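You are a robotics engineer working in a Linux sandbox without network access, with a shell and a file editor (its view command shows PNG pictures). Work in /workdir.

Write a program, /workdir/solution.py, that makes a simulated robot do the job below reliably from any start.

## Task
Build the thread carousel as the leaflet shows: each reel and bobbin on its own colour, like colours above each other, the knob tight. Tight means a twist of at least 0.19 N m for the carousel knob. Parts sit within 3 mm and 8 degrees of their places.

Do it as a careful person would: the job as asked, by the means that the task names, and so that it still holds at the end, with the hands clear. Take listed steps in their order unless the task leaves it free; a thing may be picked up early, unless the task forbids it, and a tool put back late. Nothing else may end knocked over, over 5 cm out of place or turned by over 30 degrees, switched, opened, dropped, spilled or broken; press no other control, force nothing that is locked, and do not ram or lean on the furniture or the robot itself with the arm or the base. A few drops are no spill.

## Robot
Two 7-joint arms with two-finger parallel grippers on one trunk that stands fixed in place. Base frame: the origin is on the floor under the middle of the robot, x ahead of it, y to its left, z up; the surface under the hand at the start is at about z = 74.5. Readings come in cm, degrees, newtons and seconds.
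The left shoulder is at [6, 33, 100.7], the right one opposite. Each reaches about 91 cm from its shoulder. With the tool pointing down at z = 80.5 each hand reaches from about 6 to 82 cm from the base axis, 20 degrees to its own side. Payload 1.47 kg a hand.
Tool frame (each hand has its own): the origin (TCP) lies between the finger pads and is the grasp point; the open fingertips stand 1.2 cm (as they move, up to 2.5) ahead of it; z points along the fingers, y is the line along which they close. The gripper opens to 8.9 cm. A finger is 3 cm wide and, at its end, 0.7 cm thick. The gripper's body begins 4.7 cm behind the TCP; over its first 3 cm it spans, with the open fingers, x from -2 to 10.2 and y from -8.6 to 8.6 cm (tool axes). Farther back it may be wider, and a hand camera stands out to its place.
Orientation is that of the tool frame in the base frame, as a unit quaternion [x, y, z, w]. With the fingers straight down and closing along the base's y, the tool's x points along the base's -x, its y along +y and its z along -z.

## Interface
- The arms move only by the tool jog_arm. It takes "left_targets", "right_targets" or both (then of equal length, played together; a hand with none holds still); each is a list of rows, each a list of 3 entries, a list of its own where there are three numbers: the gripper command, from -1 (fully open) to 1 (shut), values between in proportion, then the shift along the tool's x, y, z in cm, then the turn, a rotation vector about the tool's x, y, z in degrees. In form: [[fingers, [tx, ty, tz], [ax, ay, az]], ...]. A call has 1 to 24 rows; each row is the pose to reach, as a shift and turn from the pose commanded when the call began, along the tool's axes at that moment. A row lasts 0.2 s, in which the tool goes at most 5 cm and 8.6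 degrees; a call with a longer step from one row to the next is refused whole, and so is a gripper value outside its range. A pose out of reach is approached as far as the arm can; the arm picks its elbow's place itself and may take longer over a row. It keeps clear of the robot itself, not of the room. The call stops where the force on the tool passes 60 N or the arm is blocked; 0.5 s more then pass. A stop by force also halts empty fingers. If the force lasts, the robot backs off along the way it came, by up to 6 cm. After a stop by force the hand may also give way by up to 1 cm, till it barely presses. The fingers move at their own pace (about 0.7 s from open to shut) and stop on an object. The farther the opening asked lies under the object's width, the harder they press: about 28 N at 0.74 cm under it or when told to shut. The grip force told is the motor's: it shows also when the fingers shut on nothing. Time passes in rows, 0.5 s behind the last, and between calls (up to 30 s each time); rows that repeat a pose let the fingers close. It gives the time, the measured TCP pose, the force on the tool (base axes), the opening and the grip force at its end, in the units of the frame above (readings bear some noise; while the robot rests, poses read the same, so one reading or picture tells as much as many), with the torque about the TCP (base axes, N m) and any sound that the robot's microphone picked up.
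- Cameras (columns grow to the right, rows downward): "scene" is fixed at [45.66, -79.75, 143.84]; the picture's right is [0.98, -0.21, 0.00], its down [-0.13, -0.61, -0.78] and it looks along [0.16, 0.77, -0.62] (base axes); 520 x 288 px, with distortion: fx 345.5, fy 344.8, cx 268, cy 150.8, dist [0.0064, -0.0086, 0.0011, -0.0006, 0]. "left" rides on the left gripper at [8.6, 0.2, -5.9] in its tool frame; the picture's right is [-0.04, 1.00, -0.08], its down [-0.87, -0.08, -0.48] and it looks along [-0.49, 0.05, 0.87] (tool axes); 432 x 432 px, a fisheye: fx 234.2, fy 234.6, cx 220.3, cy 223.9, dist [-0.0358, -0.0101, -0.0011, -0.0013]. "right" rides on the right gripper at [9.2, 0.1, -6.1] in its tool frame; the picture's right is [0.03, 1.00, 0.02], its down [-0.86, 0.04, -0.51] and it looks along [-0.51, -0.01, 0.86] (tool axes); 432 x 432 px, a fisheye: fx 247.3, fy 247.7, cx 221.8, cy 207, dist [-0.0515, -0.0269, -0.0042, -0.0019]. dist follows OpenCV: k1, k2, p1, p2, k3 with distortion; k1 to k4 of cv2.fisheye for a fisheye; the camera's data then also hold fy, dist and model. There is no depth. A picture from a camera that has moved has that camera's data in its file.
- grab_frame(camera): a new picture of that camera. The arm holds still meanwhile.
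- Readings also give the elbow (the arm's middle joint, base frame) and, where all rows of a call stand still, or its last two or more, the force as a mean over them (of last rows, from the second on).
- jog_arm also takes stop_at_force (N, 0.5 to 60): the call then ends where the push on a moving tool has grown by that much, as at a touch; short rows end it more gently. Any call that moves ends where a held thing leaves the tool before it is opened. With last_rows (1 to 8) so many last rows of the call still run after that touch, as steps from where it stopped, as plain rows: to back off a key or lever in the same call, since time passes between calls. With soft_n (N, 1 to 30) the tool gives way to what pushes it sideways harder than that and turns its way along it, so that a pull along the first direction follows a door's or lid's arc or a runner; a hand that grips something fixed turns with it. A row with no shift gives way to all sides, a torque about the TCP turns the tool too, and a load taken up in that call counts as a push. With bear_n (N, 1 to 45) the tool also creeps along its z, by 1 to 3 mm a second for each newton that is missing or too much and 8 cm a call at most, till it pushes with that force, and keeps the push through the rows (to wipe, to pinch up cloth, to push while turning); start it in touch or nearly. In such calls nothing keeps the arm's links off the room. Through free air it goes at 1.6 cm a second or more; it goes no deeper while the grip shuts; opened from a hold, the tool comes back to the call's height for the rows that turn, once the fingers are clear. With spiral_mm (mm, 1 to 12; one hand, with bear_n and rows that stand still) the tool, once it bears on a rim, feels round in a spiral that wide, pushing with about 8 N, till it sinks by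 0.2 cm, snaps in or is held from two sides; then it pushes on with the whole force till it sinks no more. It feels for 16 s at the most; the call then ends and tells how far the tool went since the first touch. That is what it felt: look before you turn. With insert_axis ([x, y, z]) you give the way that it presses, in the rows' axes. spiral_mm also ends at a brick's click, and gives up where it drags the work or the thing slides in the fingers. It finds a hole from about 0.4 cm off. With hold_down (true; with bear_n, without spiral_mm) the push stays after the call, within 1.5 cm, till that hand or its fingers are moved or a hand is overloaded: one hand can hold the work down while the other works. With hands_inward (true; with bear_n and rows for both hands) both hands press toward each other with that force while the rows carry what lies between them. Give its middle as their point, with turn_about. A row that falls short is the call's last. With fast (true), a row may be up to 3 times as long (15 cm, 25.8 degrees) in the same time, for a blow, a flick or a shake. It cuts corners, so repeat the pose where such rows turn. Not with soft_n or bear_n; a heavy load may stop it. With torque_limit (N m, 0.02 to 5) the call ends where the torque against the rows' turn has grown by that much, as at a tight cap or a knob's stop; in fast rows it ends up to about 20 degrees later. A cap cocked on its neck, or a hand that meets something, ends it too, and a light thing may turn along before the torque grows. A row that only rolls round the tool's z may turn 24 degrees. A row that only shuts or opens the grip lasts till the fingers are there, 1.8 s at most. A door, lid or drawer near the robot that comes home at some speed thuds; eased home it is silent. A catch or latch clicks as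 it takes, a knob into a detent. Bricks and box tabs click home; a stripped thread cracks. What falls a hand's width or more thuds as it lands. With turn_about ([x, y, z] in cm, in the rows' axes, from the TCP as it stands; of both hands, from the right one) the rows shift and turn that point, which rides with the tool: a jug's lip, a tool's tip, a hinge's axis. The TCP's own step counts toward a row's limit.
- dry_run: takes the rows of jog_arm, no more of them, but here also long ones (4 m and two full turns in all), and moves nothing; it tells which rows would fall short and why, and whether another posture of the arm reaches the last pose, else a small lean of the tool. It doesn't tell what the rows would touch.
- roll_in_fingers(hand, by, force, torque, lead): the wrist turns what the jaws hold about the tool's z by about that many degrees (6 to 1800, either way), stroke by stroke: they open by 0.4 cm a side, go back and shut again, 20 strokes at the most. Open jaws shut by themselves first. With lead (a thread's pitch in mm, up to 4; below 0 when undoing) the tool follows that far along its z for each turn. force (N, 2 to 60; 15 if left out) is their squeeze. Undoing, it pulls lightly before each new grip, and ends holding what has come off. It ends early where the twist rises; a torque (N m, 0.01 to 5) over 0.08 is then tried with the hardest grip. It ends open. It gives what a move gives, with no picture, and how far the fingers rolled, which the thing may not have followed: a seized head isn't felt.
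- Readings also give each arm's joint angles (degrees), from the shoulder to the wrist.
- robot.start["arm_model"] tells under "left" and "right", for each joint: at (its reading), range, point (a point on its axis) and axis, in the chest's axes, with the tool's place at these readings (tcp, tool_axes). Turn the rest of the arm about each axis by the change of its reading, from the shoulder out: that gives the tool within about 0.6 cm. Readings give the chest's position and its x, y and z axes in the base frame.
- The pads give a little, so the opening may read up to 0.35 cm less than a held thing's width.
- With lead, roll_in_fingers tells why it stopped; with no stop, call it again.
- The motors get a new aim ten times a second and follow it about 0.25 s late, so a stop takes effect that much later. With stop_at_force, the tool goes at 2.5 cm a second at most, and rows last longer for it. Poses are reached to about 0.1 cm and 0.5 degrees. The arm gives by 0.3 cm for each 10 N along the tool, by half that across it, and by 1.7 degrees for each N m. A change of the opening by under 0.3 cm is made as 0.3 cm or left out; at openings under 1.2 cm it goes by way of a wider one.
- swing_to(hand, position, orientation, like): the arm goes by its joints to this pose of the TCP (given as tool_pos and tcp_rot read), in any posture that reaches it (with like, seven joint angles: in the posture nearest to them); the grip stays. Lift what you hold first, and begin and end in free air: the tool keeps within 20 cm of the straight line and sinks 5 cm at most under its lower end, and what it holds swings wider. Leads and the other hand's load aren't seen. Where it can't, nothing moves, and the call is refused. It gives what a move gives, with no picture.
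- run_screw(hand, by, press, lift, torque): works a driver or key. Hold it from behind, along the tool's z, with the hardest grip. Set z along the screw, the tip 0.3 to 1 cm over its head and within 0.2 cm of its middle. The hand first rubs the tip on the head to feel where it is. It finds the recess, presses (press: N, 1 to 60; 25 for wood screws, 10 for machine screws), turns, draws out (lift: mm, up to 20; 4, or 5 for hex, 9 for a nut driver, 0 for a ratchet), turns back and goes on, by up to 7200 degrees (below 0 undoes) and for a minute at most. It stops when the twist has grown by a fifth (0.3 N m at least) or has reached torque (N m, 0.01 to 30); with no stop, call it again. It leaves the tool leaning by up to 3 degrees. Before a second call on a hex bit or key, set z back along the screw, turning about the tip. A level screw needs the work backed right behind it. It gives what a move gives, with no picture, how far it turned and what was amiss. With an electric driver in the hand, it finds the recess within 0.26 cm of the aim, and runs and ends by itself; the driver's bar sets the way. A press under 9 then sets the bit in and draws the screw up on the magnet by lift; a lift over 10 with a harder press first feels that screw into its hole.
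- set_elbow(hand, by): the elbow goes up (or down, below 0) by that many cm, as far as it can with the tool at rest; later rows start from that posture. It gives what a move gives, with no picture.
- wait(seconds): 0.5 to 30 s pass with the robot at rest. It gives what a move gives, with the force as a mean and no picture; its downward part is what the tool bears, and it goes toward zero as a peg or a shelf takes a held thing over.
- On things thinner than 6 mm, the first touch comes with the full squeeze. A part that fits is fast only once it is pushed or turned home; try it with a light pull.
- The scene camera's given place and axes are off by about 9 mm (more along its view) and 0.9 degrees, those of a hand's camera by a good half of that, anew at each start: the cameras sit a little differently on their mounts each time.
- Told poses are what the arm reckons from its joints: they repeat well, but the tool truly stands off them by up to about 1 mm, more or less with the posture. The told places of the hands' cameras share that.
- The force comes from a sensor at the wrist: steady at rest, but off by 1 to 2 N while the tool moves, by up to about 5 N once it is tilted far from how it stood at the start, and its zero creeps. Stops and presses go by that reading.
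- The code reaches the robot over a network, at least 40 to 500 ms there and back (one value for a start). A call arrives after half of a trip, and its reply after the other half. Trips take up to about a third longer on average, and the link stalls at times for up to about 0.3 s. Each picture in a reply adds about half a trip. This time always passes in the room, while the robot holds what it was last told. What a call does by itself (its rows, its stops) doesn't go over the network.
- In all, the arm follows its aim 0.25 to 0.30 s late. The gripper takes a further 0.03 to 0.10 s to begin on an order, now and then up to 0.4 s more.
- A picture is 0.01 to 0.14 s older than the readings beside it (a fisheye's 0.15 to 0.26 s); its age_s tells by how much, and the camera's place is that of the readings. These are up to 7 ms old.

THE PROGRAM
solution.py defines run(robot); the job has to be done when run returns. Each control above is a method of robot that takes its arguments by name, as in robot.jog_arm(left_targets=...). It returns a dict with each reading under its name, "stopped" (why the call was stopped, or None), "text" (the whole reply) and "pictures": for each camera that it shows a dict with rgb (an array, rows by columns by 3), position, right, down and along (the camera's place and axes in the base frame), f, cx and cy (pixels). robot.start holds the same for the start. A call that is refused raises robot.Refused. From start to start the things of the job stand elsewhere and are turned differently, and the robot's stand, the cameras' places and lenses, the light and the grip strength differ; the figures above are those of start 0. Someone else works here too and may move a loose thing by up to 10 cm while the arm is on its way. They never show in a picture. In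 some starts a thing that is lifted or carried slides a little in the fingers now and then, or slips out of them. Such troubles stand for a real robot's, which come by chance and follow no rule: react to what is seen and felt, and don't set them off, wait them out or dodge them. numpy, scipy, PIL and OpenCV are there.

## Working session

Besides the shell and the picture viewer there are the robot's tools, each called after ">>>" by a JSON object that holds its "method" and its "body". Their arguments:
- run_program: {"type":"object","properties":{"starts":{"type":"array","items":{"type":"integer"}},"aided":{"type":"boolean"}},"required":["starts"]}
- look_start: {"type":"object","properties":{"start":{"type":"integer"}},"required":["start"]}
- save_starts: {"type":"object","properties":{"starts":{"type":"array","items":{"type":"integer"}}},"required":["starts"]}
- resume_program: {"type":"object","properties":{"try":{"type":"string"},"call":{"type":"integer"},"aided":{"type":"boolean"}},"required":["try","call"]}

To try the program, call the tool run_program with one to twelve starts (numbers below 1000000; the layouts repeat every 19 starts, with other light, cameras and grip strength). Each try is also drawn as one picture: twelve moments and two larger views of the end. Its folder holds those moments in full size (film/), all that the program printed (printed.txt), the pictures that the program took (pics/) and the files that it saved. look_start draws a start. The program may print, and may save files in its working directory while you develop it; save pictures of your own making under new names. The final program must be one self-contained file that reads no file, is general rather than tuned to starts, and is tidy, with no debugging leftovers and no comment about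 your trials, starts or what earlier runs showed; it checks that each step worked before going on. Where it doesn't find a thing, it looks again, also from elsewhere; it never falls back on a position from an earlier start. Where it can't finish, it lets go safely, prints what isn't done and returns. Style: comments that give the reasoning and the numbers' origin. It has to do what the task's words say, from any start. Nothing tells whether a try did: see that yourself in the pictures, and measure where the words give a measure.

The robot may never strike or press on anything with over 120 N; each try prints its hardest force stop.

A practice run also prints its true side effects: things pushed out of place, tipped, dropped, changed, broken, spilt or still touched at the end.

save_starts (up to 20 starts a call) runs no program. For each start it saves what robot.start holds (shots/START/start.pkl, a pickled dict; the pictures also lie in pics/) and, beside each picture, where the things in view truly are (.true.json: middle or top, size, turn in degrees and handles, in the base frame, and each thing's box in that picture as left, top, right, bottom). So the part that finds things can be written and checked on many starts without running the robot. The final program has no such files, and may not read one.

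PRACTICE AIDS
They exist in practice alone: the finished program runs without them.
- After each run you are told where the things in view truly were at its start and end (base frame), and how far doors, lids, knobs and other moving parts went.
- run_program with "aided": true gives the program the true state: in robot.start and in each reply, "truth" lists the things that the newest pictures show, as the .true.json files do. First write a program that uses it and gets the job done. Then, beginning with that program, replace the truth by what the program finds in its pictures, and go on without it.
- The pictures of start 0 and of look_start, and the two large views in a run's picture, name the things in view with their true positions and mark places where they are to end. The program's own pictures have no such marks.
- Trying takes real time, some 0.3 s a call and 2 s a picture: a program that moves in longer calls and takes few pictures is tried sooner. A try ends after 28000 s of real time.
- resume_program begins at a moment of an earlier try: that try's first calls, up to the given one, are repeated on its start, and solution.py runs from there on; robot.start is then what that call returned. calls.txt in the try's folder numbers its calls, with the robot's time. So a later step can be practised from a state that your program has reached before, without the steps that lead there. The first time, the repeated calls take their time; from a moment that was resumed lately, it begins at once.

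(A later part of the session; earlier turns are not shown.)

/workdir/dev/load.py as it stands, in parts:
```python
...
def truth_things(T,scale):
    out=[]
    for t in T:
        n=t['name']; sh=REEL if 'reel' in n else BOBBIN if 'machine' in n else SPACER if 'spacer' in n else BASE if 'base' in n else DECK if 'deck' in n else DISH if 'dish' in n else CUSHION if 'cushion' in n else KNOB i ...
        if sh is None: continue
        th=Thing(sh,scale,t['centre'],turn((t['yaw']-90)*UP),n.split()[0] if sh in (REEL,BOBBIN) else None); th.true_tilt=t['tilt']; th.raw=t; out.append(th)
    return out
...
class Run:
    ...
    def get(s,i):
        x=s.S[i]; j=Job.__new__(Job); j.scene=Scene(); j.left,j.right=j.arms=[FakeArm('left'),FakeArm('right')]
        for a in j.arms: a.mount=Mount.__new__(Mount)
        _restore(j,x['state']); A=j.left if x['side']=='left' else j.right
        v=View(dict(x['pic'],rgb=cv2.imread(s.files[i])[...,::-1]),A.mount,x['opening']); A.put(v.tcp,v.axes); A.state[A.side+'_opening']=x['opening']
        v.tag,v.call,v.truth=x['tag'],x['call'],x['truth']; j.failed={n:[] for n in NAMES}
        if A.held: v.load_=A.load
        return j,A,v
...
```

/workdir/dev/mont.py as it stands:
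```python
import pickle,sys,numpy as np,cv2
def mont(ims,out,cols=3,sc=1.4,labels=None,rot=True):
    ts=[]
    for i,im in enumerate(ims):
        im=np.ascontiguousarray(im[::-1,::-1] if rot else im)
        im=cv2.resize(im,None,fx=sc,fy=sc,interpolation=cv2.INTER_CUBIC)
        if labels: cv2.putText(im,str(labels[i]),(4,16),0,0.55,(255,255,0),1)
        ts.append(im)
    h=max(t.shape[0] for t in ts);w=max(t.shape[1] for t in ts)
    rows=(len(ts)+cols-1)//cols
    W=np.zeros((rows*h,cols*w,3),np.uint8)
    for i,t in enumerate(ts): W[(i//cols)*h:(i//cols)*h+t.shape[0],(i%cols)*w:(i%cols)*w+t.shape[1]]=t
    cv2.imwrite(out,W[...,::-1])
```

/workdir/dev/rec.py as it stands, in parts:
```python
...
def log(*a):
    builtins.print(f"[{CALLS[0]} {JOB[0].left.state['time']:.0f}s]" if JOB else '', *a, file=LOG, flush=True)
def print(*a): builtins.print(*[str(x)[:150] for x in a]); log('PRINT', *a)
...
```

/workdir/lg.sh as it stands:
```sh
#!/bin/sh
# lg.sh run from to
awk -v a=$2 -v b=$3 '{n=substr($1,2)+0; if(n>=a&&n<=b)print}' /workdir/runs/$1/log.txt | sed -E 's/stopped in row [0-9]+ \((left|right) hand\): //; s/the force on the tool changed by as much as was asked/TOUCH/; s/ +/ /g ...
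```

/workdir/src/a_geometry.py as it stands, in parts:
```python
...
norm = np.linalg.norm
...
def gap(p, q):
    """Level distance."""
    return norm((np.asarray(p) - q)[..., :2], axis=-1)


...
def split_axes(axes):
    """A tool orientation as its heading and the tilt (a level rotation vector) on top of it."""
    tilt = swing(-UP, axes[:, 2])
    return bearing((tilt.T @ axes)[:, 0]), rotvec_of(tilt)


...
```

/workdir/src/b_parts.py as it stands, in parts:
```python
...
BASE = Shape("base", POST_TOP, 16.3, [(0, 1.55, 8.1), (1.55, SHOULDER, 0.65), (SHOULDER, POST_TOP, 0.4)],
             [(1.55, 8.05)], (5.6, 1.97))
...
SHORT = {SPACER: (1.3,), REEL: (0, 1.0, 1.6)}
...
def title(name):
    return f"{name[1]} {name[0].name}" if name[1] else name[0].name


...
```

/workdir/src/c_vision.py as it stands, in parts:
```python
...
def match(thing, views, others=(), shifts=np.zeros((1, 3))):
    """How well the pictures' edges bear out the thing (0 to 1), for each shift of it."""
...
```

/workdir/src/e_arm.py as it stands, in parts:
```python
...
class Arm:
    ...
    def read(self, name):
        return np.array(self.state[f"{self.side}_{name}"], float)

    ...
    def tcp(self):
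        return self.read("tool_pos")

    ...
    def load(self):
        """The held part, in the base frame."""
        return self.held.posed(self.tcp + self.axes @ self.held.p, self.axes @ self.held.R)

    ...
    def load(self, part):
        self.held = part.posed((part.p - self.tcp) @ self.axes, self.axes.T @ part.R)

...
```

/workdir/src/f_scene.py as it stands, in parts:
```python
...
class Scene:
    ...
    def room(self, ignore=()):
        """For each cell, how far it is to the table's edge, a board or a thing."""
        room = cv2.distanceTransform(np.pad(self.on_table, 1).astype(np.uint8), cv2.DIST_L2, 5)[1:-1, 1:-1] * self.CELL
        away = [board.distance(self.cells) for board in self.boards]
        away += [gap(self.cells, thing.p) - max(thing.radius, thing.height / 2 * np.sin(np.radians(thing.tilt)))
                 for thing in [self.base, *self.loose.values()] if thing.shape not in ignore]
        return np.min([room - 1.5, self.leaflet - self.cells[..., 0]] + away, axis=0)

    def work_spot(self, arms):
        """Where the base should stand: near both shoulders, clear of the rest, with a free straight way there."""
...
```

```bash
cd /workdir; f(){ grep "$2" runs/$1/log.txt | head -${3:-1} | tail -1 | cut -d' ' -f1 | tr -d '['; }; n=$(f 012_start2 "PART spacer"); ./lg.sh 012_start2 $n $((n+14)) | grep -v " look "; echo; n=$(f 012_start13 "PART spacer"); ./lg.sh 012_start13 $n $((n+6))| grep -v " look "; n=$(f 012_start13 "PART spacer" 5); ./lg.sh 012_start13 $((n+4)) $((n+14))| grep -v " look "; echo;  n=$(f 012_start4 "PART knob"); ./lg.sh 012_start4 $((n+4)) $((n+34))| grep -v " look "
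```

```text
[63] track base 1 sc 0.16 moved [0.1 -0.21 0.] 0.1 err [-1.41 1.08 -0.04] tilt 0.0/0
[63] track base 1 sc 0.95 moved [0.01 -0. 0.] 0.1 err [0. 0.08 -0.04] tilt 0.0/0
[63] PART spacer
[64] l pick.travel [56.23 5.11 90.84] h-44 l14 w4.48 F [-0.3 -1.1 -0.7] Tz 0.03 el 111 left hand out of reach, approached as far as the arm can: row 7 (row 7: joint 1 at its end (1 is at the shoulder); short by
[65] track spacer 1 sc 0.72 moved [0.01 0. 0.] 0.0 err [0.05 0.09 -0.05] tilt 0.0/0
[66] l pick.lower [56.33 5.16 90.85] h-44 l14 w4.48 F [0.1 -1. -0.7] Tz 0.03 el 110 left hand out of reach, approached as far as the arm can: row 1 (row 1: joint 1 at its end (1 is at the shoulder); short by 3.
[67] track spacer 1 sc 0.75 moved [-0.04 0.05 0.] 0.0 err [0.02 0.14 -0.05] tilt 0.0/0
[67] track spacer 2 sc 0.70 moved [-0.02 0.03 0.] 0.0 err [0.04 0.11 -0.05] tilt 0.0/0
[68] l pick.move [56.77 5.53 90.72] h-43 l14 w4.48 F [-0.3 -1.1 -0.4] Tz 0.05 el 109 left hand out of reach, approached as far as the arm can: row 4 (row 4: joint 1 at its end (1 is at the shoulder); short by 0
[69] l pick.move [56.8 5.67 90.61] h-43 l14 w4.48 F [-0.4 -1.4 -0.7] Tz 0.05 el 109 left hand out of reach, approached as far as the arm can: row 1 (row 1: joint 1 at its end (1 is at the shoulder); short by 4.
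[69] PRINT The spacer: jog_arm was refused: row 1 steps farther than a row can; nothing moved
[69] PART spacer
[70] l pick.travel [56.93 5.77 90.63] h-43 l14 w4.48 F [-0.6 -1.3 -0.6] Tz 0.05 el 109 left hand out of reach, approached as far as the arm can: row 2 (row 2: joint 1 at its end (1 is at the shoulder); short by
[71] track spacer 1 sc 0.76 moved [-0.01 0.05 0.] 0.0 err [0.03 0.16 -0.05] tilt 0.0/0
[72] l pick.lower [56.94 5.78 90.64] h-43 l14 w4.48 F [-0.6 -1.4 -0.6] Tz 0.05 el 109 left hand out of reach, approached as far as the arm can: row 1 (row 1: joint 1 at its end (1 is at the shoulder); short by 
[73] track spacer 1 sc 0.75 moved [0. 0. 0.] 0.0 err [0.03 0.16 -0.05] tilt 0.0/0
[73] track spacer 2 sc 0.75 moved [-0. 0. 0.] 0.0 err [0.03 0.16 -0.05] tilt 0.0/0
[74] l pick.move [57.2 6.03 90.37] h-43 l14 w4.48 F [-0.6 -1.4 -0.5] Tz 0.06 el 110 left hand out of reach, approached as far as the arm can: row 4 (row 4: joint 1 at its end (1 is at the shoulder); short by 0.
[75] l pick.move [57.38 6.2 90.29] h-43 l14 w4.48 F [-0.6 -1.2 -0.5] Tz 0.05 el 110 left hand out of reach, approached as far as the arm can: row 1 (row 1: joint 1 at its end (1 is at the shoulder); short by 4.
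[75] PRINT The spacer: jog_arm was refused: row 1 steps farther than a row can; nothing moved
[75] PART spacer
[76] l pick.travel [57.38 6.32 90.31] h-43 l14 w4.48 F [-0.7 -1. -0.3] Tz 0.04 el 109 left hand out of reach, approached as far as the arm can: row 2 (row 2: joint 1 at its end (1 is at the shoulder); short by 
[77] track spacer 1 sc 0.74 moved [-0.03 -0.04 0.] 0.0 err [-0. 0.12 -0.05] tilt 0.0/0

[74] track base 1 sc 0.09 moved [0.67 0.45 0.] 0.9 err [0.12 0.96 0.06] tilt 0.0/0
[74] track base 1 sc 0.96 moved [0.04 0.04 0.] -0.1 err [-0.01 0.05 0.06] tilt 0.0/0
[74] PART spacer
[75] l pick.travel [60.56 25.67 88.74] h-38 l6 w4.43 F [-0.5 0.9 -0.5] el 107 left hand out of reach, approached as far as the arm can: row 12 (row 12: joint 6, 7 at its end (1 is at the shoulder); short by 1
[76] track spacer 1 sc 0.80 moved [-0.05 -0.01 0.] -0.0 err [0.02 0.02 0.05] tilt 0.0/0
[77] l pick.lower [60.61 25.93 88.8] h-38 l6 w4.43 F [-0.5 0.4 -0.2] el 107 left hand out of reach, approached as far as the arm can: row 1 (row 1: joint 6, 7 at its end (1 is at the shoulder); short by 3.7
[78] track spacer 1 sc 0.81 moved [-0.02 0.01 0.] -0.0 err [0.01 0.03 0.05] tilt 0.0/0
[78] track spacer 2 sc 0.81 moved [-0.01 0.01 0.] -0.0 err [0.01 0.02 0.05] tilt 0.0/0
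[79] l pick.move [60.69 26.26 88.32] h-38 l6 w4.43 F [-0.2 0.6 -0.1] el 107 left hand out of reach, approached as far as the arm can: row 4 (row 4: joint 6, 7 at its end (1 is at the shoulder); short by 0.3
[80] l pick.move [60.71 26.46 88.22] h-38 l6 w4.43 F [-0.2 0.5 -0.3] el 107 left hand out of reach, approached as far as the arm can: row 1 (row 1: joint 6, 7 at its end (1 is at the shoulder); short by 4.2
[109] track spacer 1 sc 0.68 moved [-0.02 0. 0.] 0.0 err [-0.01 0.03 0.05] tilt 0.0/0
[109] track spacer 2 sc 0.70 moved [-0.01 0. 0.] 0.0 err [-0. 0.03 0.05] tilt 0.0/0
[110] l pick.move [65. 31.94 83.37] h7 l5 w4.43 F [-0.1 0.7 -0.5] el 105 
[111] l pick.jaws [65. 31.95 83.38] h7 l5 w2.67 F [-0.2 0.6 -0.5] el 105 
[112] l insert.travel [64.85 32.01 86.09] h8 l5 w2.67 F [-0.2 0. -0.6] el 106 left hand out of reach, approached as far as the arm can: row 1 (row 1: joint 6 at its end (1 is at the shoulder); short by 0.6 cm
[113] load sc 0.82 [-0.37 -0.08 4.53] err [-0.02 -0. 0.05] tilt 1.0/1 | sc 0.83 [-0.39 -0.08 4.56] err [-0.04 -0.01 0.02] tilt 1.1/1
[113] track base 1 sc 0.71 moved [-0.32 -0.47 0.] 0.4 err [-0.34 -0.42 0.06] tilt 0.0/0
[114] l insert.travel [64.71 31.95 86.94] h7 l5 w2.67 F [-0.5 0.4 -0.8] el 106 left hand out of reach, approached as far as the arm can: row 1 (row 1: joint 6 at its end (1 is at the shoulder); short by 2.8 cm
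[115] load sc 0.81 [-0.41 -0.07 4.51] err [-0.1 0.02 0.01] tilt 1.2/1 | sc 0.81 [-0.39 -0.07 4.49] err [-0.09 0.02 0.03] tilt 1.2/1
[115] track base 1 sc 0.73 moved [0.01 0.02 0.] -0.1 err [-0.33 -0.4 0.06] tilt 0.0/0
[116] l insert.travel [64.62 31.96 87.99] h7 l6 w2.67 F [-0.1 0.4 -0.3] el 107 left hand out of reach, approached as far as the arm can: row 1 (row 1: joint 6 at its end (1 is at the shoulder); short by 1.9 cm
[117] load sc 0.79 [-0.42 -0.09 4.5] err [-0.08 0.04 -0.03] tilt 1.5/1 | sc 0.79 [-0.38 -0.09 4.44] err [-0.04 0.04 0.04] tilt 1.2/1
[117] track base 1 sc 0.75 moved [-0.01 0.01 0.] -0.0 err [-0.34 -0.39 0.06] tilt 0.0/0
[118] l insert.travel [64.49 32. 89.06] h8 l6 w2.67 F [-0.3 0.7 -0.8] Tz -0.02 el 107 left hand out of reach, approached as far as the arm can: row 1 (row 1: joint 6 at its end (1 is at the shoulder); short by 
[119] load sc 0.80 [-0.37 -0.03 4.5] err [-0.03 0.03 0.05] tilt 1.4/1 | sc 0.80 [-0.37 -0.03 4.49] err [-0.03 0.03 0.05] tilt 1.3/1
[119] track base 1 sc 0.77 moved [0.06 0.03 0.] -0.1 err [-0.28 -0.36 0.06] tilt 0.0/0

[393] track knob 1 sc 0.51 moved [0.07 -0.06 -0.] 0.0 at [60.41 -35.51 76.94] tilt 0.0
[393] track knob 2 sc 0.60 moved [-0. 0. -0.] -0.0 at [60.34 -35.45 76.94] tilt 0.0
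[394] r pick.jaws [60.34 -35.49 79.17] h-45 l0 w2.87 F [0. -0.3 -0.8] Tz -0.03 el 119 
[395] r insert.travel [47.86 -0.9 98.86] h-45 l0 w2.87 F [-0.1 -0.4 -1.2] Tz -0.02 el 126 
[396] load sc 0.50 [-0.09 -0.01 2.23] at [47.8 -0.83 96.63] tilt 0.4 | sc 0.61 [-0.47 -0.01 2.69] at [47.53 -0.55 96.17] tilt 0.4
[396] track deck 1 sc 0.83 moved [0. 0.04 -0.] 0.1 at [47.87 -0.91 85.85] tilt 0.0
[397] r insert.move [48.2 -1.25 95.66] h-45 l1 w2.87 F [0.1 -0.4 -1.2] Tz -0.03 el 125 
[398] load sc 0.62 [-0.46 -0.01 2.69] at [47.88 -0.88 92.98] tilt 0.2 | sc 0.61 [-0.48 -0.01 2.7] at [47.87 -0.87 92.96] tilt 0.5
[398] track deck 2 sc 0.84 moved [0. -0.01 -0.] -0.0 at [47.87 -0.92 85.85] tilt 0.0
[399] r insert.move [48.24 -1.3 94.97] h-45 l0 w2.87 F [0. -0.3 -1.2] Tz -0.03 el 125 
[400] r push_home.lower [48.14 -1.28 93.97] h-45 l1 w2.87 F [-0.1 -0.5 -0.5] Tz -0.03 el 125 TOUCH
[401] r fit_part.tighten [48.38 -1.19 94.78] h75 l1 w0.0 F [0.1 -0.6 -1.2] Tz -0.03 el 119 hand=right by=1800 torque=0.26 lead=1.25 heard: thud | fingers rolled: 60.0 | strokes: 1 | stopped: the grip shut on no
[401] PRINT roll the grip shut on nothing 0.8100000000000023 60.0
[402] r let_go.jaws [48.38 -1.19 94.78] h75 l1 w3.6 F [-0.1 -0.6 -1.3] Tz -0.03 el 119 
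[403] r let_go.move [48.33 -1.18 98.87] h75 l1 w3.6 F [-0.2 -0.4 -1.2] Tz -0.03 el 120 
[404] track deck 1 sc 0.86 moved [-0.02 -0.01 -0.] 0.1 at [47.85 -0.94 85.85] tilt 0.0
[404] track knob 1 sc 0.11 moved [0.13 0.2 -0.] 0.0 at [47.98 -0.74 90.53] tilt 0.0
[405] r run.park [30.01 -46.08 105.06] h10 l0 w3.6 F [-0.1 -0.6 -1.3] Tz -0.03 el 110 
[405] PRINT The knob is not tight.
```

```bash
cd /workdir && cat > /tmp/t.py <<'E'
exec(open('/workdir/dev/load.py').read())
st=pickle.load(open('shots/0/start.pkl','rb')); M=st['arm_model']
for s in ('left','right'):
    print(s,{k:v for k,v in M[s].items() if k!='joints'})
    for j in M[s]['joints']: print('  ',j)
for r,a,b in (('012_start2',11,29),('012_start13',16,34)):
    R=Run(r)
    for i in range(a,b):
        x=R.S[i]; j,A,v=R.get(i); h,t=split_axes(v.axes)
        if x['side']=='left': print(x['call'],x['tag'][:16],v.tcp.round(),f'h{h:.0f} l{norm(t):.0f}',x['joints'].round())
E
python /tmp/t.py; grep -c "out of reach" runs/01[12]*/log.txt; grep -m1 -B3 "out of reach" runs/012_start6/log.txt | cut -c1-230
```

```text
left {'at': [60.34, -31.52, -33.81, 123.66, -16.99, 83.65, -147.44], 'range': [[-175.0, 175.0], [-116.0, 118.0], [-175.0, 175.0], [-3.0, 181.0], [-175.0, 175.0], [-95.0, 178.0], [-175.0, 175.0]], 'point': [[6.0, 33.0, 0.0], [6.0, 33.0, 0.0], [-1.58, 46.31, 24.98], [2.8, 44.53, 27.26], [33.4, 27.68, 30.83], [33.4, 27.68, 30.83], [39.8, 23.58, 21.12]], 'axis': [[0.0, 0.0, -1.0], [0.869, 0.4949, 0.0], [0.2587, -0.4543, -0.8524], [0.4873, 0.8234, -0.2909], [-0.8376, 0.5349, 0.1108], [0.5381, 0.8429, -0.0006], [0.0006, 0.0004, 1.0]], 'slides': [False, False, False, False, False, False, False], 'tcp': [39.79, 23.58, 6.14], 'tool_axes': [[-1.0, -0.0001, 0.0006], [-0.0001, 1.0, -0.0004], [-0.0006, -0.0004, -1.0]]}
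runs/011_start0/log.txt:0
runs/012_start13/log.txt:41
runs/012_start2/log.txt:31
runs/012_start4/log.txt:0
runs/012_start6/log.txt:82
[276 683s]  track purple bobbin 1 sc 0.78 moved [0.   0.03 0.  ] -0.0 err [-0.03 -0.05  0.05] tilt 0.0/0
[276 683s]  track purple bobbin 2 sc 0.79 moved [ 0.    0.02 -0.  ] 0.0 err [-0.03 -0.06  0.05] tilt 0.0/0
[277 686s]    l pick.jaws [60.91 30.26 78.23] h53 l0 w1.91 F [-0.4  0.2 -0.1] Tz 0.03 el 118 j7 87 
[278 691s]    l insert.travel [53.68 -6.57 94.5 ] h-54 l0 w1.91 F [-0.6  0.2 -0.4] Tz 0.04 el 113 j7 16 left hand out of reach, approached as far as the arm can: row 16 (row 16: joint 1 at its end (1 is at the shoulder); short by Traceback (most recent call last):
  File "/tmp/t.py", line 5, in <module>
    for j in M[s]['joints']: print('  ',j)
             ~~~~^^^^^^^^^^
KeyError: 'joints'
```

```bash
cd /workdir && sed -i '/for j in M/d; s/for s in (.left.,.right.):/for s in ("right",):/' /tmp/t.py && python /tmp/t.py
```

```text
right {'at': [34.6, -6.34, -5.77, 119.98, -0.66, 66.33, -150.85], 'range': [[-175.0, 175.0], [-116.0, 118.0], [-175.0, 175.0], [-3.0, 181.0], [-175.0, 175.0], [-95.0, 178.0], [-175.0, 175.0]], 'point': [[6.0, -33.0, 0.0], [6.0, -33.0, 0.0], [3.34, -34.84, 29.12], [7.91, -32.32, 29.7], [38.07, -15.61, 23.05], [38.07, -15.61, 23.05], [44.71, -11.91, 13.35]], 'axis': [[0.0, 0.0, 1.0], [-0.5678, 0.8232, 0.0], [-0.091, -0.0627, 0.9939], [-0.4827, 0.8757, 0.0111], [0.7999, 0.4461, -0.4014], [-0.4868, 0.8735, 0.0006], [-0.0002, 0.0005, -1.0]], 'slides': [False, False, False, False, False, False, False], 'tcp': [44.7, -11.9, -1.63], 'tool_axes': [[-1.0, 0.0003, 0.0002], [0.0003, 1.0, 0.0005], [-0.0002, 0.0005, -1.0]]}
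30 look_from<calibr [61. -9. 95.] h-166 l0 [  47.   53.  -23.   44.   19.   86. -135.]
32 look_from<calibr [65. -4. 94.] h-91 l25 [ 42.  42. -27.  70.  45.  68. -84.]
34 look_from<calibr [54. -2. 94.] h-36 l45 [ 71.  12. -27. 125.  70.  -2. -61.]
36 look_from<calibr [ 64.  -9. 105.] h-36 l15 [ 53.  50. -45.  42.  36.  81. -11.]
38 look_from<calibr [ 60. -12.  94.] h19 l25 [ 80.  58. -63.  67.  32.  64.  49.]
40 look_from<calibr [63. -6. 94.] h94 l0 [ 52.  62. -56.  39.  47.  94. 115.]
42 look_from<scan [72. 11. 94.] h-18 l32 [ 59.  37. -49.  97.  50.  31. -31.]
44 look_from<scan [74. 32. 94.] h-1 l32 [ 47.  36. -54. 101.  53.  31. -34.]
46 look_from<scan [59. 23. 93.] h-11 l32 [102.  11. -89. 136.  35.  14. -26.]
48 look_from<scan [58. 39. 94.] h7 l32 [  99.   12. -103.  138.   37.   15.  -28.]
50 look_from<scan [44. 36. 94.] h4 l32 [ 138.   45. -135.  162.   61.   31.  -42.]
52 look_from<scan [44. 16. 94.] h-24 l32 [ 152.   40. -124.  154.   66.   32.  -46.]
54 draw_base_near<r [60. -6. 89.] h-39 l45 [ 82.  38. -49. 108. 100.  19. -79.]
63 look_from<look_a [43. -2. 95.] h-43 l32 [ 168.  -20. -108.  112.  137.  -36. -140.]
65 pick<fit_part [56.  5. 91.] h-44 l14 [ 175.  -70.  -92.   69.  104.  -82. -159.]
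67 pick<fit_part [56.  5. 91.] h-44 l14 [ 175.  -71.  -90.   69.  102.  -84. -159.]
36 look_from<calibr [ 55.  -1. 105.] h-34 l15 [24. 12. 13. 94. -3. 60.  2.]
38 look_from<calibr [50. -4. 94.] h20 l25 [ 41.  16.   7. 107. -32.  52.  86.]
40 look_from<calibr [56.  1. 95.] h96 l1 [ 33.  25.  -0.  87.   0.  69. 129.]
42 look_from<scan [71. 12. 94.] h-18 l32 [  6.  26.  14. 102. -13.  21.   8.]
44 look_from<scan [73. 32. 94.] h-1 l32 [ -7.  23.   8. 106.  -8.  20.   6.]
46 look_from<scan [58. 23. 94.] h-11 l32 [ -5.  -1.  16. 138.   1.  12.  -1.]
48 look_from<scan [57. 40. 94.] h7 l32 [-13.  -4.   6. 141.   3.  11.  -3.]
50 look_from<scan [43. 36. 93.] h4 l32 [ -9. -36.   7. 168.  11.  16.  -8.]
52 look_from<scan [44. 16. 93.] h-24 l32 [ 14. -26.  12. 160.  16.  13. -11.]
54 draw_base_near<r [50.  3. 89.] h-39 l45 [ 163.  -15. -123.  146.   24.  -22.  -31.]
63 look_from<look_a [44. -1. 95.] h-42 l32 [ 160.  -34.  -93.  114.  116.  -47. -125.]
65 draw_base_near<r [46.  2. 88.] h-40 l45 [150. -32. -96. 144.  58. -36. -68.]
74 look_from<look_a [43. -1. 95.] h-43 l32 [ 156.  -36.  -87.  118.  111.  -49. -121.]
76 pick<fit_part [61. 26. 89.] h-38 l6 [ 157.  -79.  -83.   65.   97.  -95. -175.]
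78 pick<fit_part [61. 26. 89.] h-38 l6 [ 156.  -79.  -83.   65.   97.  -94. -176.]
84 pick<fit_part [61. 26. 88.] h-38 l6 [ 156.  -80.  -84.   65.   96.  -94. -176.]
86 pick<fit_part [61. 27. 88.] h-38 l6 [ 156.  -80.  -84.   66.   96.  -94. -175.]
92 pick<fit_part [63. 30. 88.] h9 l2 [ 171.  -78.  -94.   30.  100.  -96. -150.]
```

```bash
cd /workdir && cat > /tmp/t.py <<'E'
exec(open('/workdir/dev/load.py').read())
for r in ('011_start0','012_start4','012_start6'):
    R=Run(r); print(r); n=0
    for i,x in enumerate(R.S):
        if x['tag'].startswith(('fit_part','draw_base','look_from<look_a')) and n<15:
            n+=1; print(x['call'],x['side'][0],x['tag'][:9],x['joints'].round().astype(int).tolist(),end=' | ')
    print()
E
python /tmp/t.py; grep -n "draw_base" runs/012_start6/log.txt | head -3; grep -m1 "out of reach" runs/012_start6/log.txt | cut -c100-; grep -v "^ *$" runs/012_start6/log.txt | grep -A14 "slipped out" | grep -v " look \|look_from" | head -12 | cut -c1-200
```

```text
011_start0
54 l draw_base [66, 36, -38, 104, 93, 16, -78] | 63 l look_from [140, 44, -104, 135, 73, 43, -49] | 79 l fit_part< [110, 48, -83, 111, 54, 67, -30] | 93 l fit_part< [108, 38, -70, 112, 42, 61, -99] | 108 l fit_part< [100, 67, -89, 107, 70, 83, 81] | 123 l fit_part< [91, 54, -67, 91, 50, 72, -65] | 138 l fit_part< [110, 67, -93, 116, 69, 84, 69] | 153 l fit_part< [110, 28, -71, 121, 33, 55, -150] | 167 l fit_part< [97, 44, -63, 100, 44, 63, -112] | 183 l fit_part< [92, 56, -74, 98, 57, 72, -24] | 199 r fit_part< [20, 8, 18, 117, -3, 54, 106] | 213 r fit_part< [16, 10, 17, 116, -4, 55, 89] | 227 r fit_part< [6, 19, 36, 106, -13, 58, 12] | 242 r fit_part< [-41, 26, 85, 120, -26, 64, -130] | 257 r fit_part< [15, 3, 19, 123, -1, 54, 107] | 
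012_start4
54 l draw_base [102, 57, -81, 122, 112, 43, -75] | 63 l look_from [140, 41, -106, 136, 70, 39, -48] | 79 l fit_part< [97, 42, -74, 103, 43, 71, -28] | 93 l fit_part< [96, 28, -58, 114, 30, 55, -102] | 109 l fit_part< [84, 33, -47, 102, 28, 58, -112] | 123 l fit_part< [81, 18, -46, 115, 19, 59, -154] | 140 l fit_part< [95, 61, -84, 104, 63, 77, 74] | 154 l fit_part< [91, 65, -80, 86, 59, 83, 92] | 180 l fit_part< [104, 58, -88, 115, 62, 76, 59] | 206 l fit_part< [88, 57, -74, 94, 57, 74, -34] | 222 r fit_part< [101, 19, -65, 116, 15, 48, 27] | 236 r fit_part< [80, 31, -55, 98, 27, 66, 20] | 251 l fit_part< [111, 63, -98, 112, 62, 87, 107] | 271 l fit_part< [93, 33, -62, 100, 32, 66, -71] | 285 l fit_part< [95, 51, -84, 100, 52, 79, 31] | 
012_start6
54 l draw_base [107, 56, -78, 120, 112, 39, -74] | 63 l look_from [142, 41, -104, 135, 70, 40, -47] | 81 l fit_part< [92, 51, -72, 94, 56, 65, -29] | 95 l fit_part< [93, 64, -82, 97, 66, 81, 77] | 112 l fit_part< [78, 35, -46, 97, 32, 64, -144] | 129 l fit_part< [82, 61, -73, 85, 58, 77, 32] | 145 l fit_part< [78, 57, -56, 72, 46, 74, -41] | 159 l fit_part< [76, 39, -41, 88, 28, 63, -151] | 175 l fit_part< [71, 64, -64, 61, 55, 82, 7] | 189 l fit_part< [63, 54, -48, 70, 44, 74, -117] | 208 r fit_part< [-121, -16, 147, 109, 13, 55, -67] | 228 r fit_part< [-111, -35, 127, 93, 30, 67, -15] | 242 r fit_part< [-80, -44, 93, 112, 47, 72, 119] | 257 l fit_part< [170, -47, -108, 93, -47, 74, -104] | 272 l fit_part< [174, -47, -118, 83, -42, 75, 113] | 
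72:[53 137s]    l draw_base_near.travel [55.63 -3.46 88.73] h-39 l45 w4.99 F [-0.7 -0.3 -0.5] Tz 0.06 el 116 j7 -74 
73:[54 137s]  look 25 draw_base_near<run
75:[55 143s]    l draw_base_near.move [60.64 -7.42 82.33] h-39 l45 w4.99 F [-0.1 -0.7 -0.5] Tz 0.05 el 110 j7 -73 
7 16 left hand out of reach, approached as far as the arm can: row 16 (row 16: joint 1 at its end (1 is at the shoulder); short by 2.0 
[214 536s] PRINT The yellow bobbin: it slipped out
[214 536s] PART red bobbin
[215 543s]    r pick.travel [52.73 19.69 83.55] h90 l0 w3.8 F [0.7 0.2 0.8] Tz -0.01 el 110 j7 -51 
[216 543s]  track red bobbin 1 sc 0.89 moved [0.09 0.08 0.  ] -0.0 err [ 0.01 -0.06  0.05] tilt 0.0/0
[217 548s]    r pick.lower [52.77 19.71 78.21] h90 l0 w3.8 F [0.6 0.4 0.9] Tz -0.02 el 109 j7 -52 
[218 548s]  track red bobbin 1 sc 0.80 moved [ 0.01 -0.03  0.  ] 0.0 err [ 0.02 -0.09  0.05] tilt 0.0/0
[218 548s]  track red bobbin 2 sc 0.83 moved [ 0.01 -0.02  0.  ] 0.0 err [ 0.02 -0.08  0.05] tilt 0.0/0
[219 550s]    r pick.jaws [52.78 19.71 78.23] h90 l0 w2.0 F [0.7 0.3 0.8] Tz -0.01 el 109 j7 -52 
[220 555s]    r insert.travel [57.6  -6.42 93.66] h24 l0 w2.0 F [0.5 0.3 0.9] Tz -0.01 el 124 j7 -14 
[221 555s]  load sc 0.81 [-0.01  0.01  2.28] err [-0.1  -0.05 -0.02] tilt 0.2/0 | sc 0.80 [-0.01  0.01  2.27] err [-0.09 -0.04 -0.01] tilt 0.3/0
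[221 555s]  track deck 1 sc 0.92 moved [0.   0.03 0.  ] 0.0 at [53.29 -6.92 84.88] tilt 0.0
[222 557s]    r insert.move [57.62 -6.41 89.88] h24 l0 w2.0 F [0.5 0.4 1. ] Tz -0.01 el 123 j7 -16 
```

```bash
cd /workdir && cat > /tmp/t.py <<'E'
exec(open('/workdir/dev/load.py').read())
ims=[]
for r in ('011_start0','012_start2','012_start4','012_start6','012_start13'):
    R=Run(r); i=next(i for i,x in enumerate(R.S) if x['tag'].startswith('draw')); j,A,v=R.get(i); S=j.scene
    im=np.repeat((S.on_table*160).astype(np.uint8)[...,None],3,2); im[...,0]+=(np.clip(S.room(ignore=(BASE,)),0,10)*9).astype(np.uint8)
    w=S.work_spot(j.arms); im[gap(S.cells,w)<1]=(0,255,0); print(r,w); ims.append(im)
R=Run('012_start6'); ims+=[cv2.resize(R.get(i)[2].rgb.astype(np.uint8),(140,140)) for i in (3,12,24)]
mont(ims,'/tmp/m.png',cols=4,sc=1.6)
E
python /tmp/t.py
```

```text
011_start0 [45.   -2.5  81.97]
012_start2 [44.   -3.5  81.96]
012_start4 [47.5   0.   83.02]
012_start6 [45.5  -2.   82.15]
012_start13 [44.5  -3.   81.86]
```

View /tmp/m.png

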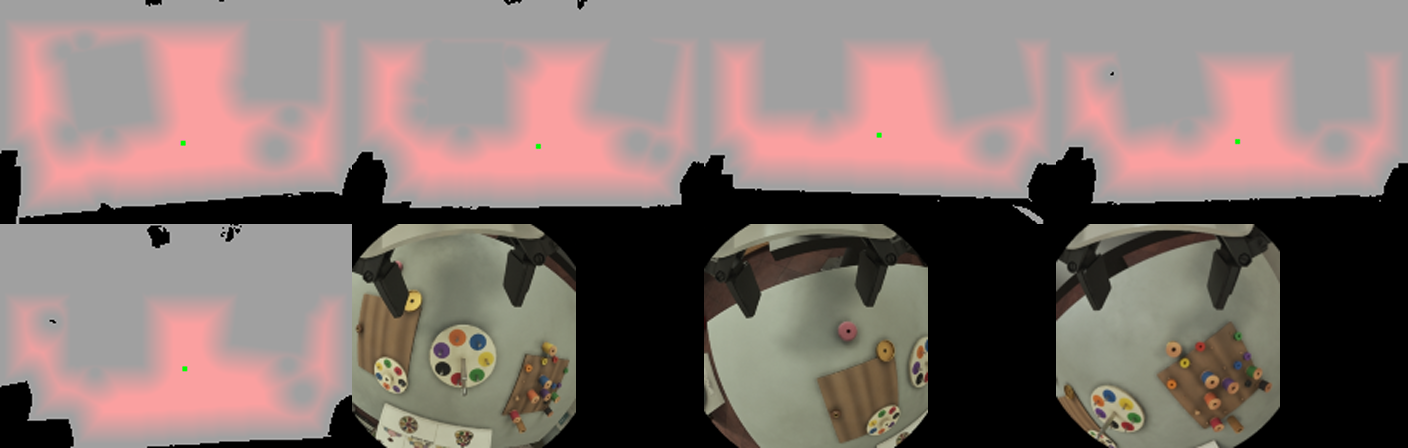

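```bash
cd /workdir && ./lg.sh 012_start6 56 72 | grep -v " look \|pick\|spacer"; echo; ./lg.sh 012_start6 210 214 | grep -v " look "; echo; grep -B7 "slipped out" runs/012_start4/log.txt | grep -v " look " | cut -c1-170; grep -B3 "down: it slipped out" runs/012_start6/log.txt | cut -c1-170; grep "found yellow bob" runs/012_start4/log.txt
```

```text
[56] l draw_base_near.jaws [60.65 -7.4 82.33] h-39 l45 w1.36 F [-0.2 0. -0.9] Tz 0.18 el 110 
[57] l draw_base_near.move [60.66 -7.4 82.33] h-39 l45 w1.36 F [0.3 0.1 -7.2] Tz 0.07 el 110 
[58] l draw_base_near.move [44.8 -1.71 82.48] h-38 l44 w1.36 F [-0.2 -0.9 -16.8] Tz 0.07 el 116 
[59] l draw_base_near.move [44.83 -1.77 82.39] h-39 l45 w1.36 F [-0.6 -1.2 -16.7] Tz 0.11 el 116 
[60] l draw_base_near.jaws [44.94 -1.83 82.26] h-39 l45 w5.05 F [-0.6 -0.8 -0.3] Tz 0.08 el 116 
[61] l draw_base_near.move [40.93 1.5 87.79] h-39 l45 w5.05 F [-0.3 -1.3 -0.4] Tz 0.1 el 121 
[62] l look_from.travel [43.38 -1.4 96.29] h-42 l32 w5.05 F [-0.4 -0.5 -0.4] Tz 0.04 el 124 
[63] track base 1 sc 0.95 moved [0.1 -0.07 0.] 0.1 err [-0.07 -0.12 0.05] tilt 0.0/0
[69] l insert.travel [45.52 -2.46 103.01] h-37 l10 w2.67 F [-0.4 -0.2 -0.3] el 124 
[70] load sc 0.82 [-0.73 -0.01 4.58] err [-0.1 -0.09 -0.03] tilt 0.6/0 | sc 0.82 [-0.72 -0.02 4.57] err [-0.09 -0.09 -0.01] tilt 0.7/0
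[70] track base 1 sc 0.17 moved [0.14 -0.15 -0.] -0.1 err [-7.63 4.43 0.05] tilt 0.0/0
[70] track base 1 sc 0.98 moved [0.01 0.02 -0.] -0.1 err [-0.15 -0.1 0.05] tilt 0.0/0
[71] l insert.travel [53.15 -6.94 103.] h-37 l10 w2.67 F [-0.4 -0.1 -0.4] el 121 
[72] load sc 0.77 [-0.74 0.02 4.58] err [-0.14 -0.1 -0.04] tilt 0.5/0 | sc 0.76 [-0.73 0.02 4.55] err [-0.13 -0.1 -0.] tilt 0.3/0
[72] track base 1 sc 0.97 moved [-0. -0.01 0.] -0.1 err [-0.16 -0.12 0.05] tilt 0.0/0

[210] track yellow bobbin 1 sc 0.86 moved [0.1 0.08 0.] 0.0 err [0.01 0. 0.05] tilt 0.0/0
[211] r pick.lower [54.56 15.23 78.2] h83 l0 w3.8 F [0.5 0.4 1.] el 112 
[212] track yellow bobbin 1 sc 0.80 moved [-0. -0.04 0.] -0.0 err [0.01 -0.04 0.05] tilt 0.0/0
[212] track yellow bobbin 2 sc 0.82 moved [-0. -0.01 0.] -0.0 err [0.01 -0.01 0.05] tilt 0.0/0
[213] r pick.jaws [54.56 15.23 78.22] h83 l0 w1.97 F [0.6 0.5 1.] el 112 
[214] r insert.travel [54.07 12.46 84.5] h84 l0 w0.81 F [0.3 0.7 1.2] el 116 the held thing left the tool
[214] PRINT The yellow bobbin: it slipped out
[214] PART red bobbin

[253 556s]  track yellow bobbin 1 sc 0.85 moved [0.   0.23 0.  ] 0.0 at [57.23 32.75 76.6 ] tilt 0.0
[254 560s]    l pick.lower [57.25 32.72 78.92] h45 l0 w3.84 F [0.6 0.5 0.4] Tz 0.01 el 116 j7 6 
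[255 560s]  track yellow bobbin 1 sc 0.81 moved [-0.02 -0.02  0.  ] 0.0 at [57.21 32.73 76.6 ] tilt 0.0
[255 560s]  track yellow bobbin 2 sc 0.82 moved [-0.01 -0.01  0.  ] 0.0 at [57.23 32.74 76.6 ] tilt 0.0
[256 562s]    l pick.jaws [57.22 32.73 78.9 ] h45 l0 w2.07 F [0.5 0.4 0.4] Tz 0.01 el 116 j7 6 
[257 565s]    l insert.travel [54.24 16.26 86.01] h7 l0 w0.88 F [0.7 0.5 0.1] Tz 0.01 el 120 j7 -7 stopped in row 8 (left hand): the held thing left the tool
[257 565s] PRINT The yellow bobbin: it slipped out
[383 878s]  look 141 set_down<recover
[383 878s]  load sc 0.74 [-0.05  0.02  2.27] err [-0.04  0.   -0.02] tilt 0.0/1 | sc 0.73 [-0.09  0.02  2.32] err [-0.06  0.04 -0.06] tilt 1.2/1
[384 881s]    l set_down.lower [51.01 42.37 79.64] h-67 l1 w0.84 F [-0.7 -0.4  0. ] Tz 0.04 el 106 j7 -29 stopped in row 2 (left hand): the held thing left the tool
[384 881s] PRINT Setting down: it slipped out
[52 107s]  found yellow bobbin 0.75 [57.23 32.53 76.89] err [0.03 0.13 0.29] tilt 0.0/0
[331 702s]  found yellow bobbin 0.86 [55.36 18.1  76.17] at [55.36 18.1  76.17] tilt 0.0
```

```bash
cd /workdir && cat > dev/t_slide.py <<'E'
exec(open('/workdir/dev/load.py').read())
for r in sys.argv[1:]:
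    R=Run(r); out=[]; last=None
    for i,x in enumerate(R.S):
        if not x['tag'].startswith(('insert','pick','set_down')) or not x['truth']: continue
        j,A,v=R.get(i); T={t.name:t for t in truth_things(x['truth'],j.scene.scale)}
        if x['tag'].startswith('pick'): last={n:(t.p-v.tcp)@v.axes for n,t in T.items()}; continue
        n=A.held.name
        if n in T and n in last:
            q=(T[n].p-v.tcp)@v.axes; d=q-last[n]; last[n]=q
            if np.abs(d).max()>.16 or T[n].true_tilt>3: out.append(f'{x["call"]} {title(n)} {d} t{T[n].true_tilt}')
    print(r,f'scale {j.scene.scale:.3f}',out)
E
python dev/t_slide.py 011_start0 012_start4 012_start6; cat dev/t_shape2.py | cut -c1-260
```

```text
011_start0 scale 1.001 ['235 blue bobbin [-0.03  0.2  -0.03] t0', '279 yellow bobbin [-0.05  0.22 -0.03] t0']
012_start4 scale 1.035 ['118 black reel [-0.03 -0.08 -0.07] t6', '161 red reel [-0.08  0.    0.21] t0', '187 blue reel [-0.23 -0.13  0.02] t175', '197 blue reel [-0.01 -0.02 -0.04] t180', '199 blue reel [ 0.04 -0.07 -0.02] t180']
012_start6 scale 1.002 ['88 yellow reel [ 0.06  0.19 -0.08] t1', '103 blue reel [-0.25 -0.05 -0.01] t0', '105 blue reel [ 0.04  0.04 -0.02] t5', '120 green reel [ 0.23 -0.14 -0.04] t0', '152 orange reel [ 0.03  0.2  -0.03] t0', '168 black reel [ 0.04 -0.26 -0.04] t1', '250 blue bobbin [-0.    0.17 -0.07] t0', '447 black bobbin [-0.12  0.08 -0.27] t1']
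exec(open('/workdir/dev/load.py').read())
POS=pickle.load(open('dev/pos.pkl','rb')); acc={}
Hh=np.arange(-.5,2.9,.04); Rr=np.arange(.15,3,.03)
for k in range(0,19):
    V,s,tz,b=survey_of(k,'right'); V=V[-6:]
    for sh in (DISH,CUSHION,KNOB,DECK):
        f=Thing(sh,s,*POS[k][sh.name]); z=f.along(0)[2]-tz; f=f.posed(f.p+UP*((0.8 if z>.35 else 0)-z),np.eye(3))
        for v in V:
            if gap(v.eye,f.p)>24 or not v.sees(f.p[None],1.5)[0]: continue
            toward=bearing(v.eye-f.p)
            for n,off in ((sh.name,0),)+((('deckrim',4.5),) if sh is DECK else ()):
              for nm,ang in (('near',toward+np.arange(-70,71,14.)),('far',toward+180+np.arange(-70,71,14.))):
                P=f.along(0)+s*(Hh[:,None,None,None]*UP+(off+Rr[None,:,None,None])*level(ang))
                px,nr=v.normals(P,np.broadcast_to(level(ang+90),P.shape))
                a=acc.setdefault((n,nm),[0,0]); a[0]=a[0]+v.support(px,nr).mean(2); a[1]+=1
ims=[]
for (n,nm),(a,c) in sorted(acc.items()):
    a=a/c; im=cv2.applyColorMap(np.clip(a*290,0,255).astype(np.uint8),cv2.COLORMAP_TURBO)[::-1,:,::-1]
    ims.append(im); pk=(a>=cv2.dilate(a.astype(np.float32),np.ones((7,7)))-1e-6)&(a>.25)
    print(n,nm,c,[(round(Hh[i],2),round(Rr[j],2),round(float(a[i,j]),2)) for i,j in zip(*np.nonzero(pk))])
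mont(ims,'view/m2.png',cols=10,sc=1.9,rot=False)
a=cv2.imread('view/m.png');b=cv2.imread('view/m2.png'); cv2.imwrite('view/m.png',np.vstack([a,cv2.resize(b,(a.shape[1],b.shape[0]))]))
```

```bash
cd /workdir && cat > sm.py <<'E'
# one line per try: parts, troubles, spirals, weak scores
import sys,re
for r in sys.argv[1:]:
    L=open(f'/workdir/runs/{r}/log.txt').read().split('\n'); part='survey'; out=[]; tag=''; final=[]
    for l in L:
        m=re.match(r'\[(\d+) (\d+)s\]\s+(.*)',l)
        if not m: continue
        c,t,s=m.groups()
        if s.startswith('PART'): part=s[5:]
        elif s.startswith('look'): tag=s.split()[2]
        elif s.startswith('PRINT'): out.append(f'{c}!{s[6:60]}')
        elif 'spiral_mm' in s: out.append(f'{c} spiral {part} '+(re.findall(r'touch: (\[.*?\])',s) or [''])[0].replace(' ',''))
        elif 'like=' in s: out.append(f'{c} swing')
        elif 'out of reach' in s: out.append(f'{c} SHORT')
        elif 'set_down.lower' in s: out.append(f'{c} down {part}')
        elif 'heard' in s and 'let_go' in s: out.append(f'{c} heard {part}')
        elif 'pick.' in s and 'force on the tool' in s: out.append(f'{c} touch {part}')
        elif s.startswith('track'):
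            sc=float(s.split(' sc ')[1][:5].split()[0]); what=s.split(' sc ')[0][6:-2]
            if sc<.42 and not (what=='base' and tag.startswith('look_from')): out.append(f'{c} weak {what} {tag[:4]} {sc}')
    print(r,t+'s:',' | '.join(out[:40]))
E
python sm.py 012_start4; python sm.py 012_start6 | cut -c1-700; ./lg.sh 012_start4 180 197 | grep -v " look \|track"
```

```text
012_start4 894s: 105 spiral green reel [-0.28,0.06,-0.02] | 136 spiral purple reel [-0.32,0.06,-0.01] | 162 down red reel | 176 spiral red reel [-0.15,-0.24,-2.99] | 188 down blue reel | 202 spiral blue reel [-0.21,0.11,-2.99] | 257!The yellow bobbin: it slipped out | 307 down orange bobbin | 334 touch yellow bobbin | 355 down dish | 369 spiral dish [-0.1,-0.38,0.04] | 385 spiral cushion [0.0,-0.07,-0.07] | 401!roll the grip shut on nothing 0.8100000000000023 60.0 | 404 weak knob fit_ 0.11 | 405!The knob is not tight.
012_start6 1202s: 70 weak base inse 0.17 | 108 spiral blue reel [-0.04,-0.03,-2.85] | 125 spiral green reel [-0.09,-0.1,-2.65] | 141 spiral purple reel [-0.09,0.1,-2.69] | 204 spiral deck [-0.02,-0.02,-1.77] | 214!The yellow bobbin: it slipped out | 278 SHORT | 280 SHORT | 282 SHORT | 284 SHORT | 286 SHORT | 288 SHORT | 289!The purple bobbin: it does not go on | 290 SHORT | 291!Setting down: there is no room to set it down | 294 down purple bobbin | 302 SHORT | 304 SHORT | 306 SHORT | 308 SHORT | 310 SHORT | 312 SHORT | 313!The purple bobbin: it does not go on | 314 SHORT | 315!Setting down: there is no room to set it down | 318 down purple bobbin | 326 SHORT | 328 SHORT | 330 SHORT | 332 SH
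[180] PART blue reel
[181] l pick.travel [82.74 29.64 84.31] h9 l55 w4.88 F [0.9 0.5 0.5] Tz -0.04 el 104 
[183] l pick.lower [82.47 29.7 78.25] h10 l55 w4.88 F [0.7 0.1 0.5] el 100 
[185] l pick.jaws [82.47 29.68 78.26] h10 l55 w3.08 F [0.4 0.1 0.4] el 100 
[186] l set_down.travel [52.22 42.78 83.05] h10 l30 w3.08 F [0.7 0.2 0.] el 113 
[187] load sc 0.60 [-0.47 0.07 2.] err [0.15 0.08 0.24] tilt 0.5/175 | sc 0.70 [-0.01 0.09 1.96] err [0.57 0.13 0.05] tilt 5.5/175
[188] l set_down.lower [52.45 42.78 79.05] h10 l35 w3.08 F [0.6 0.3 0.6] Tz 0.02 el 110 TOUCH
[189] l let_go.jaws [52.45 42.78 79.05] h10 l35 w4.61 F [0.7 0.2 0.3] Tz 0.02 el 110 
[190] l let_go.move [52.42 42.72 83.05] h10 l35 w4.61 F [0.3 0.1 0.2] el 112 
[190] PART blue reel
[191] l pick.travel [51.36 42.49 84.76] h7 l0 w4.88 F [0.6 0.2 0.1] el 118 
[193] l pick.lower [50.68 42.56 80.69] h7 l0 w4.88 F [0.6 0.2 0.4] el 117 
[195] l pick.jaws [50.68 42.56 80.7] h7 l0 w3.08 F [0.5 0.3 0.6] el 117 
[196] l insert.travel [54.03 -0.93 90.46] h-37 l0 w3.08 F [0.6 0.4 0.] el 116 
[197] load sc 0.71 [-0.12 -0. 3.22] err [-0.05 0.23 -0.07] tilt 0.2/180 | sc 0.71 [-0.09 -0. 3.19] err [-0.03 0.21 -0.03] tilt 0.8/180
```

```bash
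cd /workdir && ./lg.sh 012_start4 102 109 | grep -v " look \|let_go.move"; ./lg.sh 012_start4 366 373 | grep -v " look \|let_go.move";  ./lg.sh 012_start4 383 386 | grep -v " look \|let_go.move"; ./lg.sh 012_start4 173 175 | grep -v " look "; python - <<'E'
exec(open('/workdir/dev/load.py').read())
R=Run('012_start4'); j,A,v=R.get(40); print(j.scene.table,[ (t['name'],t.get('foot_top_z'),t.get('size')) for t in v.truth][:3])
E
```

```text
[102] load sc 0.67 [-0.26 0.03 3.31] err [0.28 0.18 0.02] tilt 0.4/0 | sc 0.75 [0.2 0.03 3.07] err [-0.07 -0.13 0.26] tilt 0.4/0
[102] track base 2 sc 0.85 moved [-0.02 -0.01 0.] -0.0 err [0.14 0.12 0.03] tilt 0.0/0
[103] l insert.move [46.55 -6.43 85.97] h-138 l0 w2.96 F [0.3 0.2 0.] el 123 
[104] l push_home.lower [46.59 -6.24 83.92] h-138 l0 w2.96 F [1.5 1. -0.3] el 122 TOUCH
[105] l insert.push_home [46.31 -6.18 82.37] h-138 l1 w2.96 F [2.3 1.5 5.2] el 122 bear_n=5 spiral_mm=3 the left tool went since the first touch: [-0.28, 0.06, -0.02]
[106] l push_home.lower [46.29 -6.21 82.38] h-138 l0 w2.96 F [1.7 2.2 7.2] el 122 
[107] l let_go.jaws [46.29 -6.2 82.38] h-138 l0 w3.76 F [0.5 0.6 0.3] el 122 
[109] track base 1 sc 0.86 moved [-0.16 -0.02 0.] -1.6 err [0.08 0.1 0.03] tilt 0.0/0
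[109] track green reel 1 sc 0.67 moved [-0.09 -0.05 0.] -0.0 err [0.09 0.02 -0.03] tilt 0.0/0
[109] PART black reel
[366] load sc 0.54 [-0.12 -0.02 1.96] at [47.93 -0.66 92.62] tilt 0.6 | sc 0.63 [-0.26 -0.01 2.23] at [47.83 -0.56 92.35] tilt 0.9
[366] track deck 2 sc 0.85 moved [0. 0.01 0.] 0.1 at [47.91 -0.67 85.85] tilt 0.0
[367] r insert.move [47.92 -0.77 93.85] h-45 l1 w5.32 F [-0.4 0. -2.1] Tz -0.02 el 125 
[368] r push_home.lower [47.95 -0.74 93.24] h-45 l2 w5.32 F [-0.2 -0.4 -2.4] Tz -0.02 el 125 TOUCH
[369] r insert.push_home [47.83 -1.07 89.61] h-44 l2 w5.2 F [1.1 2.4 1.4] Tz -0.03 el 124 bear_n=5 spiral_mm=3 the right tool went since the first touch: [-0.1, -0.38, 0.04]
[370] r push_home.lower [47.84 -1.07 89.6] h-45 l2 w5.2 F [0.3 1. 4.] Tz -0.02 el 124 
[371] r let_go.jaws [47.85 -1.06 89.6] h-45 l2 w6.04 F [-0.1 -0.3 -1.1] Tz -0.02 el 124 
[373] track deck 1 sc 0.82 moved [-0.13 -0.17 -0.] -0.3 at [47.77 -0.84 85.85] tilt 0.0
[373] track dish 1 sc 0.57 moved [-0.01 -0.01 -0.] 0.0 at [47.76 -0.85 87.66] tilt 0.0
[373] PART cushion
[383] r insert.move [47.66 -0.7 94.62] h-45 l4 w4.4 F [-0.1 -0.2 -1.4] Tz -0.02 el 126 
[384] r push_home.lower [47.67 -0.74 94.08] h-45 l3 w4.4 F [-0.1 -0.3 -1.2] Tz -0.03 el 126 TOUCH
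[385] r insert.push_home [47.73 -0.86 90.82] h-45 l3 w4.4 F [0.1 -3.7 5.4] Tz -0.03 el 125 bear_n=5 spiral_mm=3 the right tool went since the first touch: [0.0, -0.07, -0.07]
[386] r push_home.lower [47.73 -0.86 90.82] h-45 l3 w4.4 F [0.9 -3.6 6.9] Tz -0.02 el 125 
[173] load sc 0.53 [-0.22 0.02 3.29] err [0.02 -0.08 -0.01] tilt 0.3/0 | sc 0.57 [0.28 0. 3.] err [0.22 0.39 0.28] tilt 0.1/0
[173] track base 2 sc 0.83 moved [-0.02 -0.01 0.] 0.0 err [0.15 0.14 0.03] tilt 0.0/0
[174] l insert.move [47.19 5.36 85.94] h66 l0 w2.96 F [0.6 0.6 0.4] el 115 
[175] l push_home.lower [47.26 5.42 85.34] h66 l0 w2.96 F [0.9 0.6 0.2] el 115 TOUCH
75.2123046363499 [('carousel base', [75.2, 90.8], [16.8, 16.8, 15.6]), ('orange cotton reel', [76.8, 81.3], [3.1, 2.9, 4.5]), ('orange machine bobbin', [75.2, 76.4], [2.1, 2.1, 1.2])]
```

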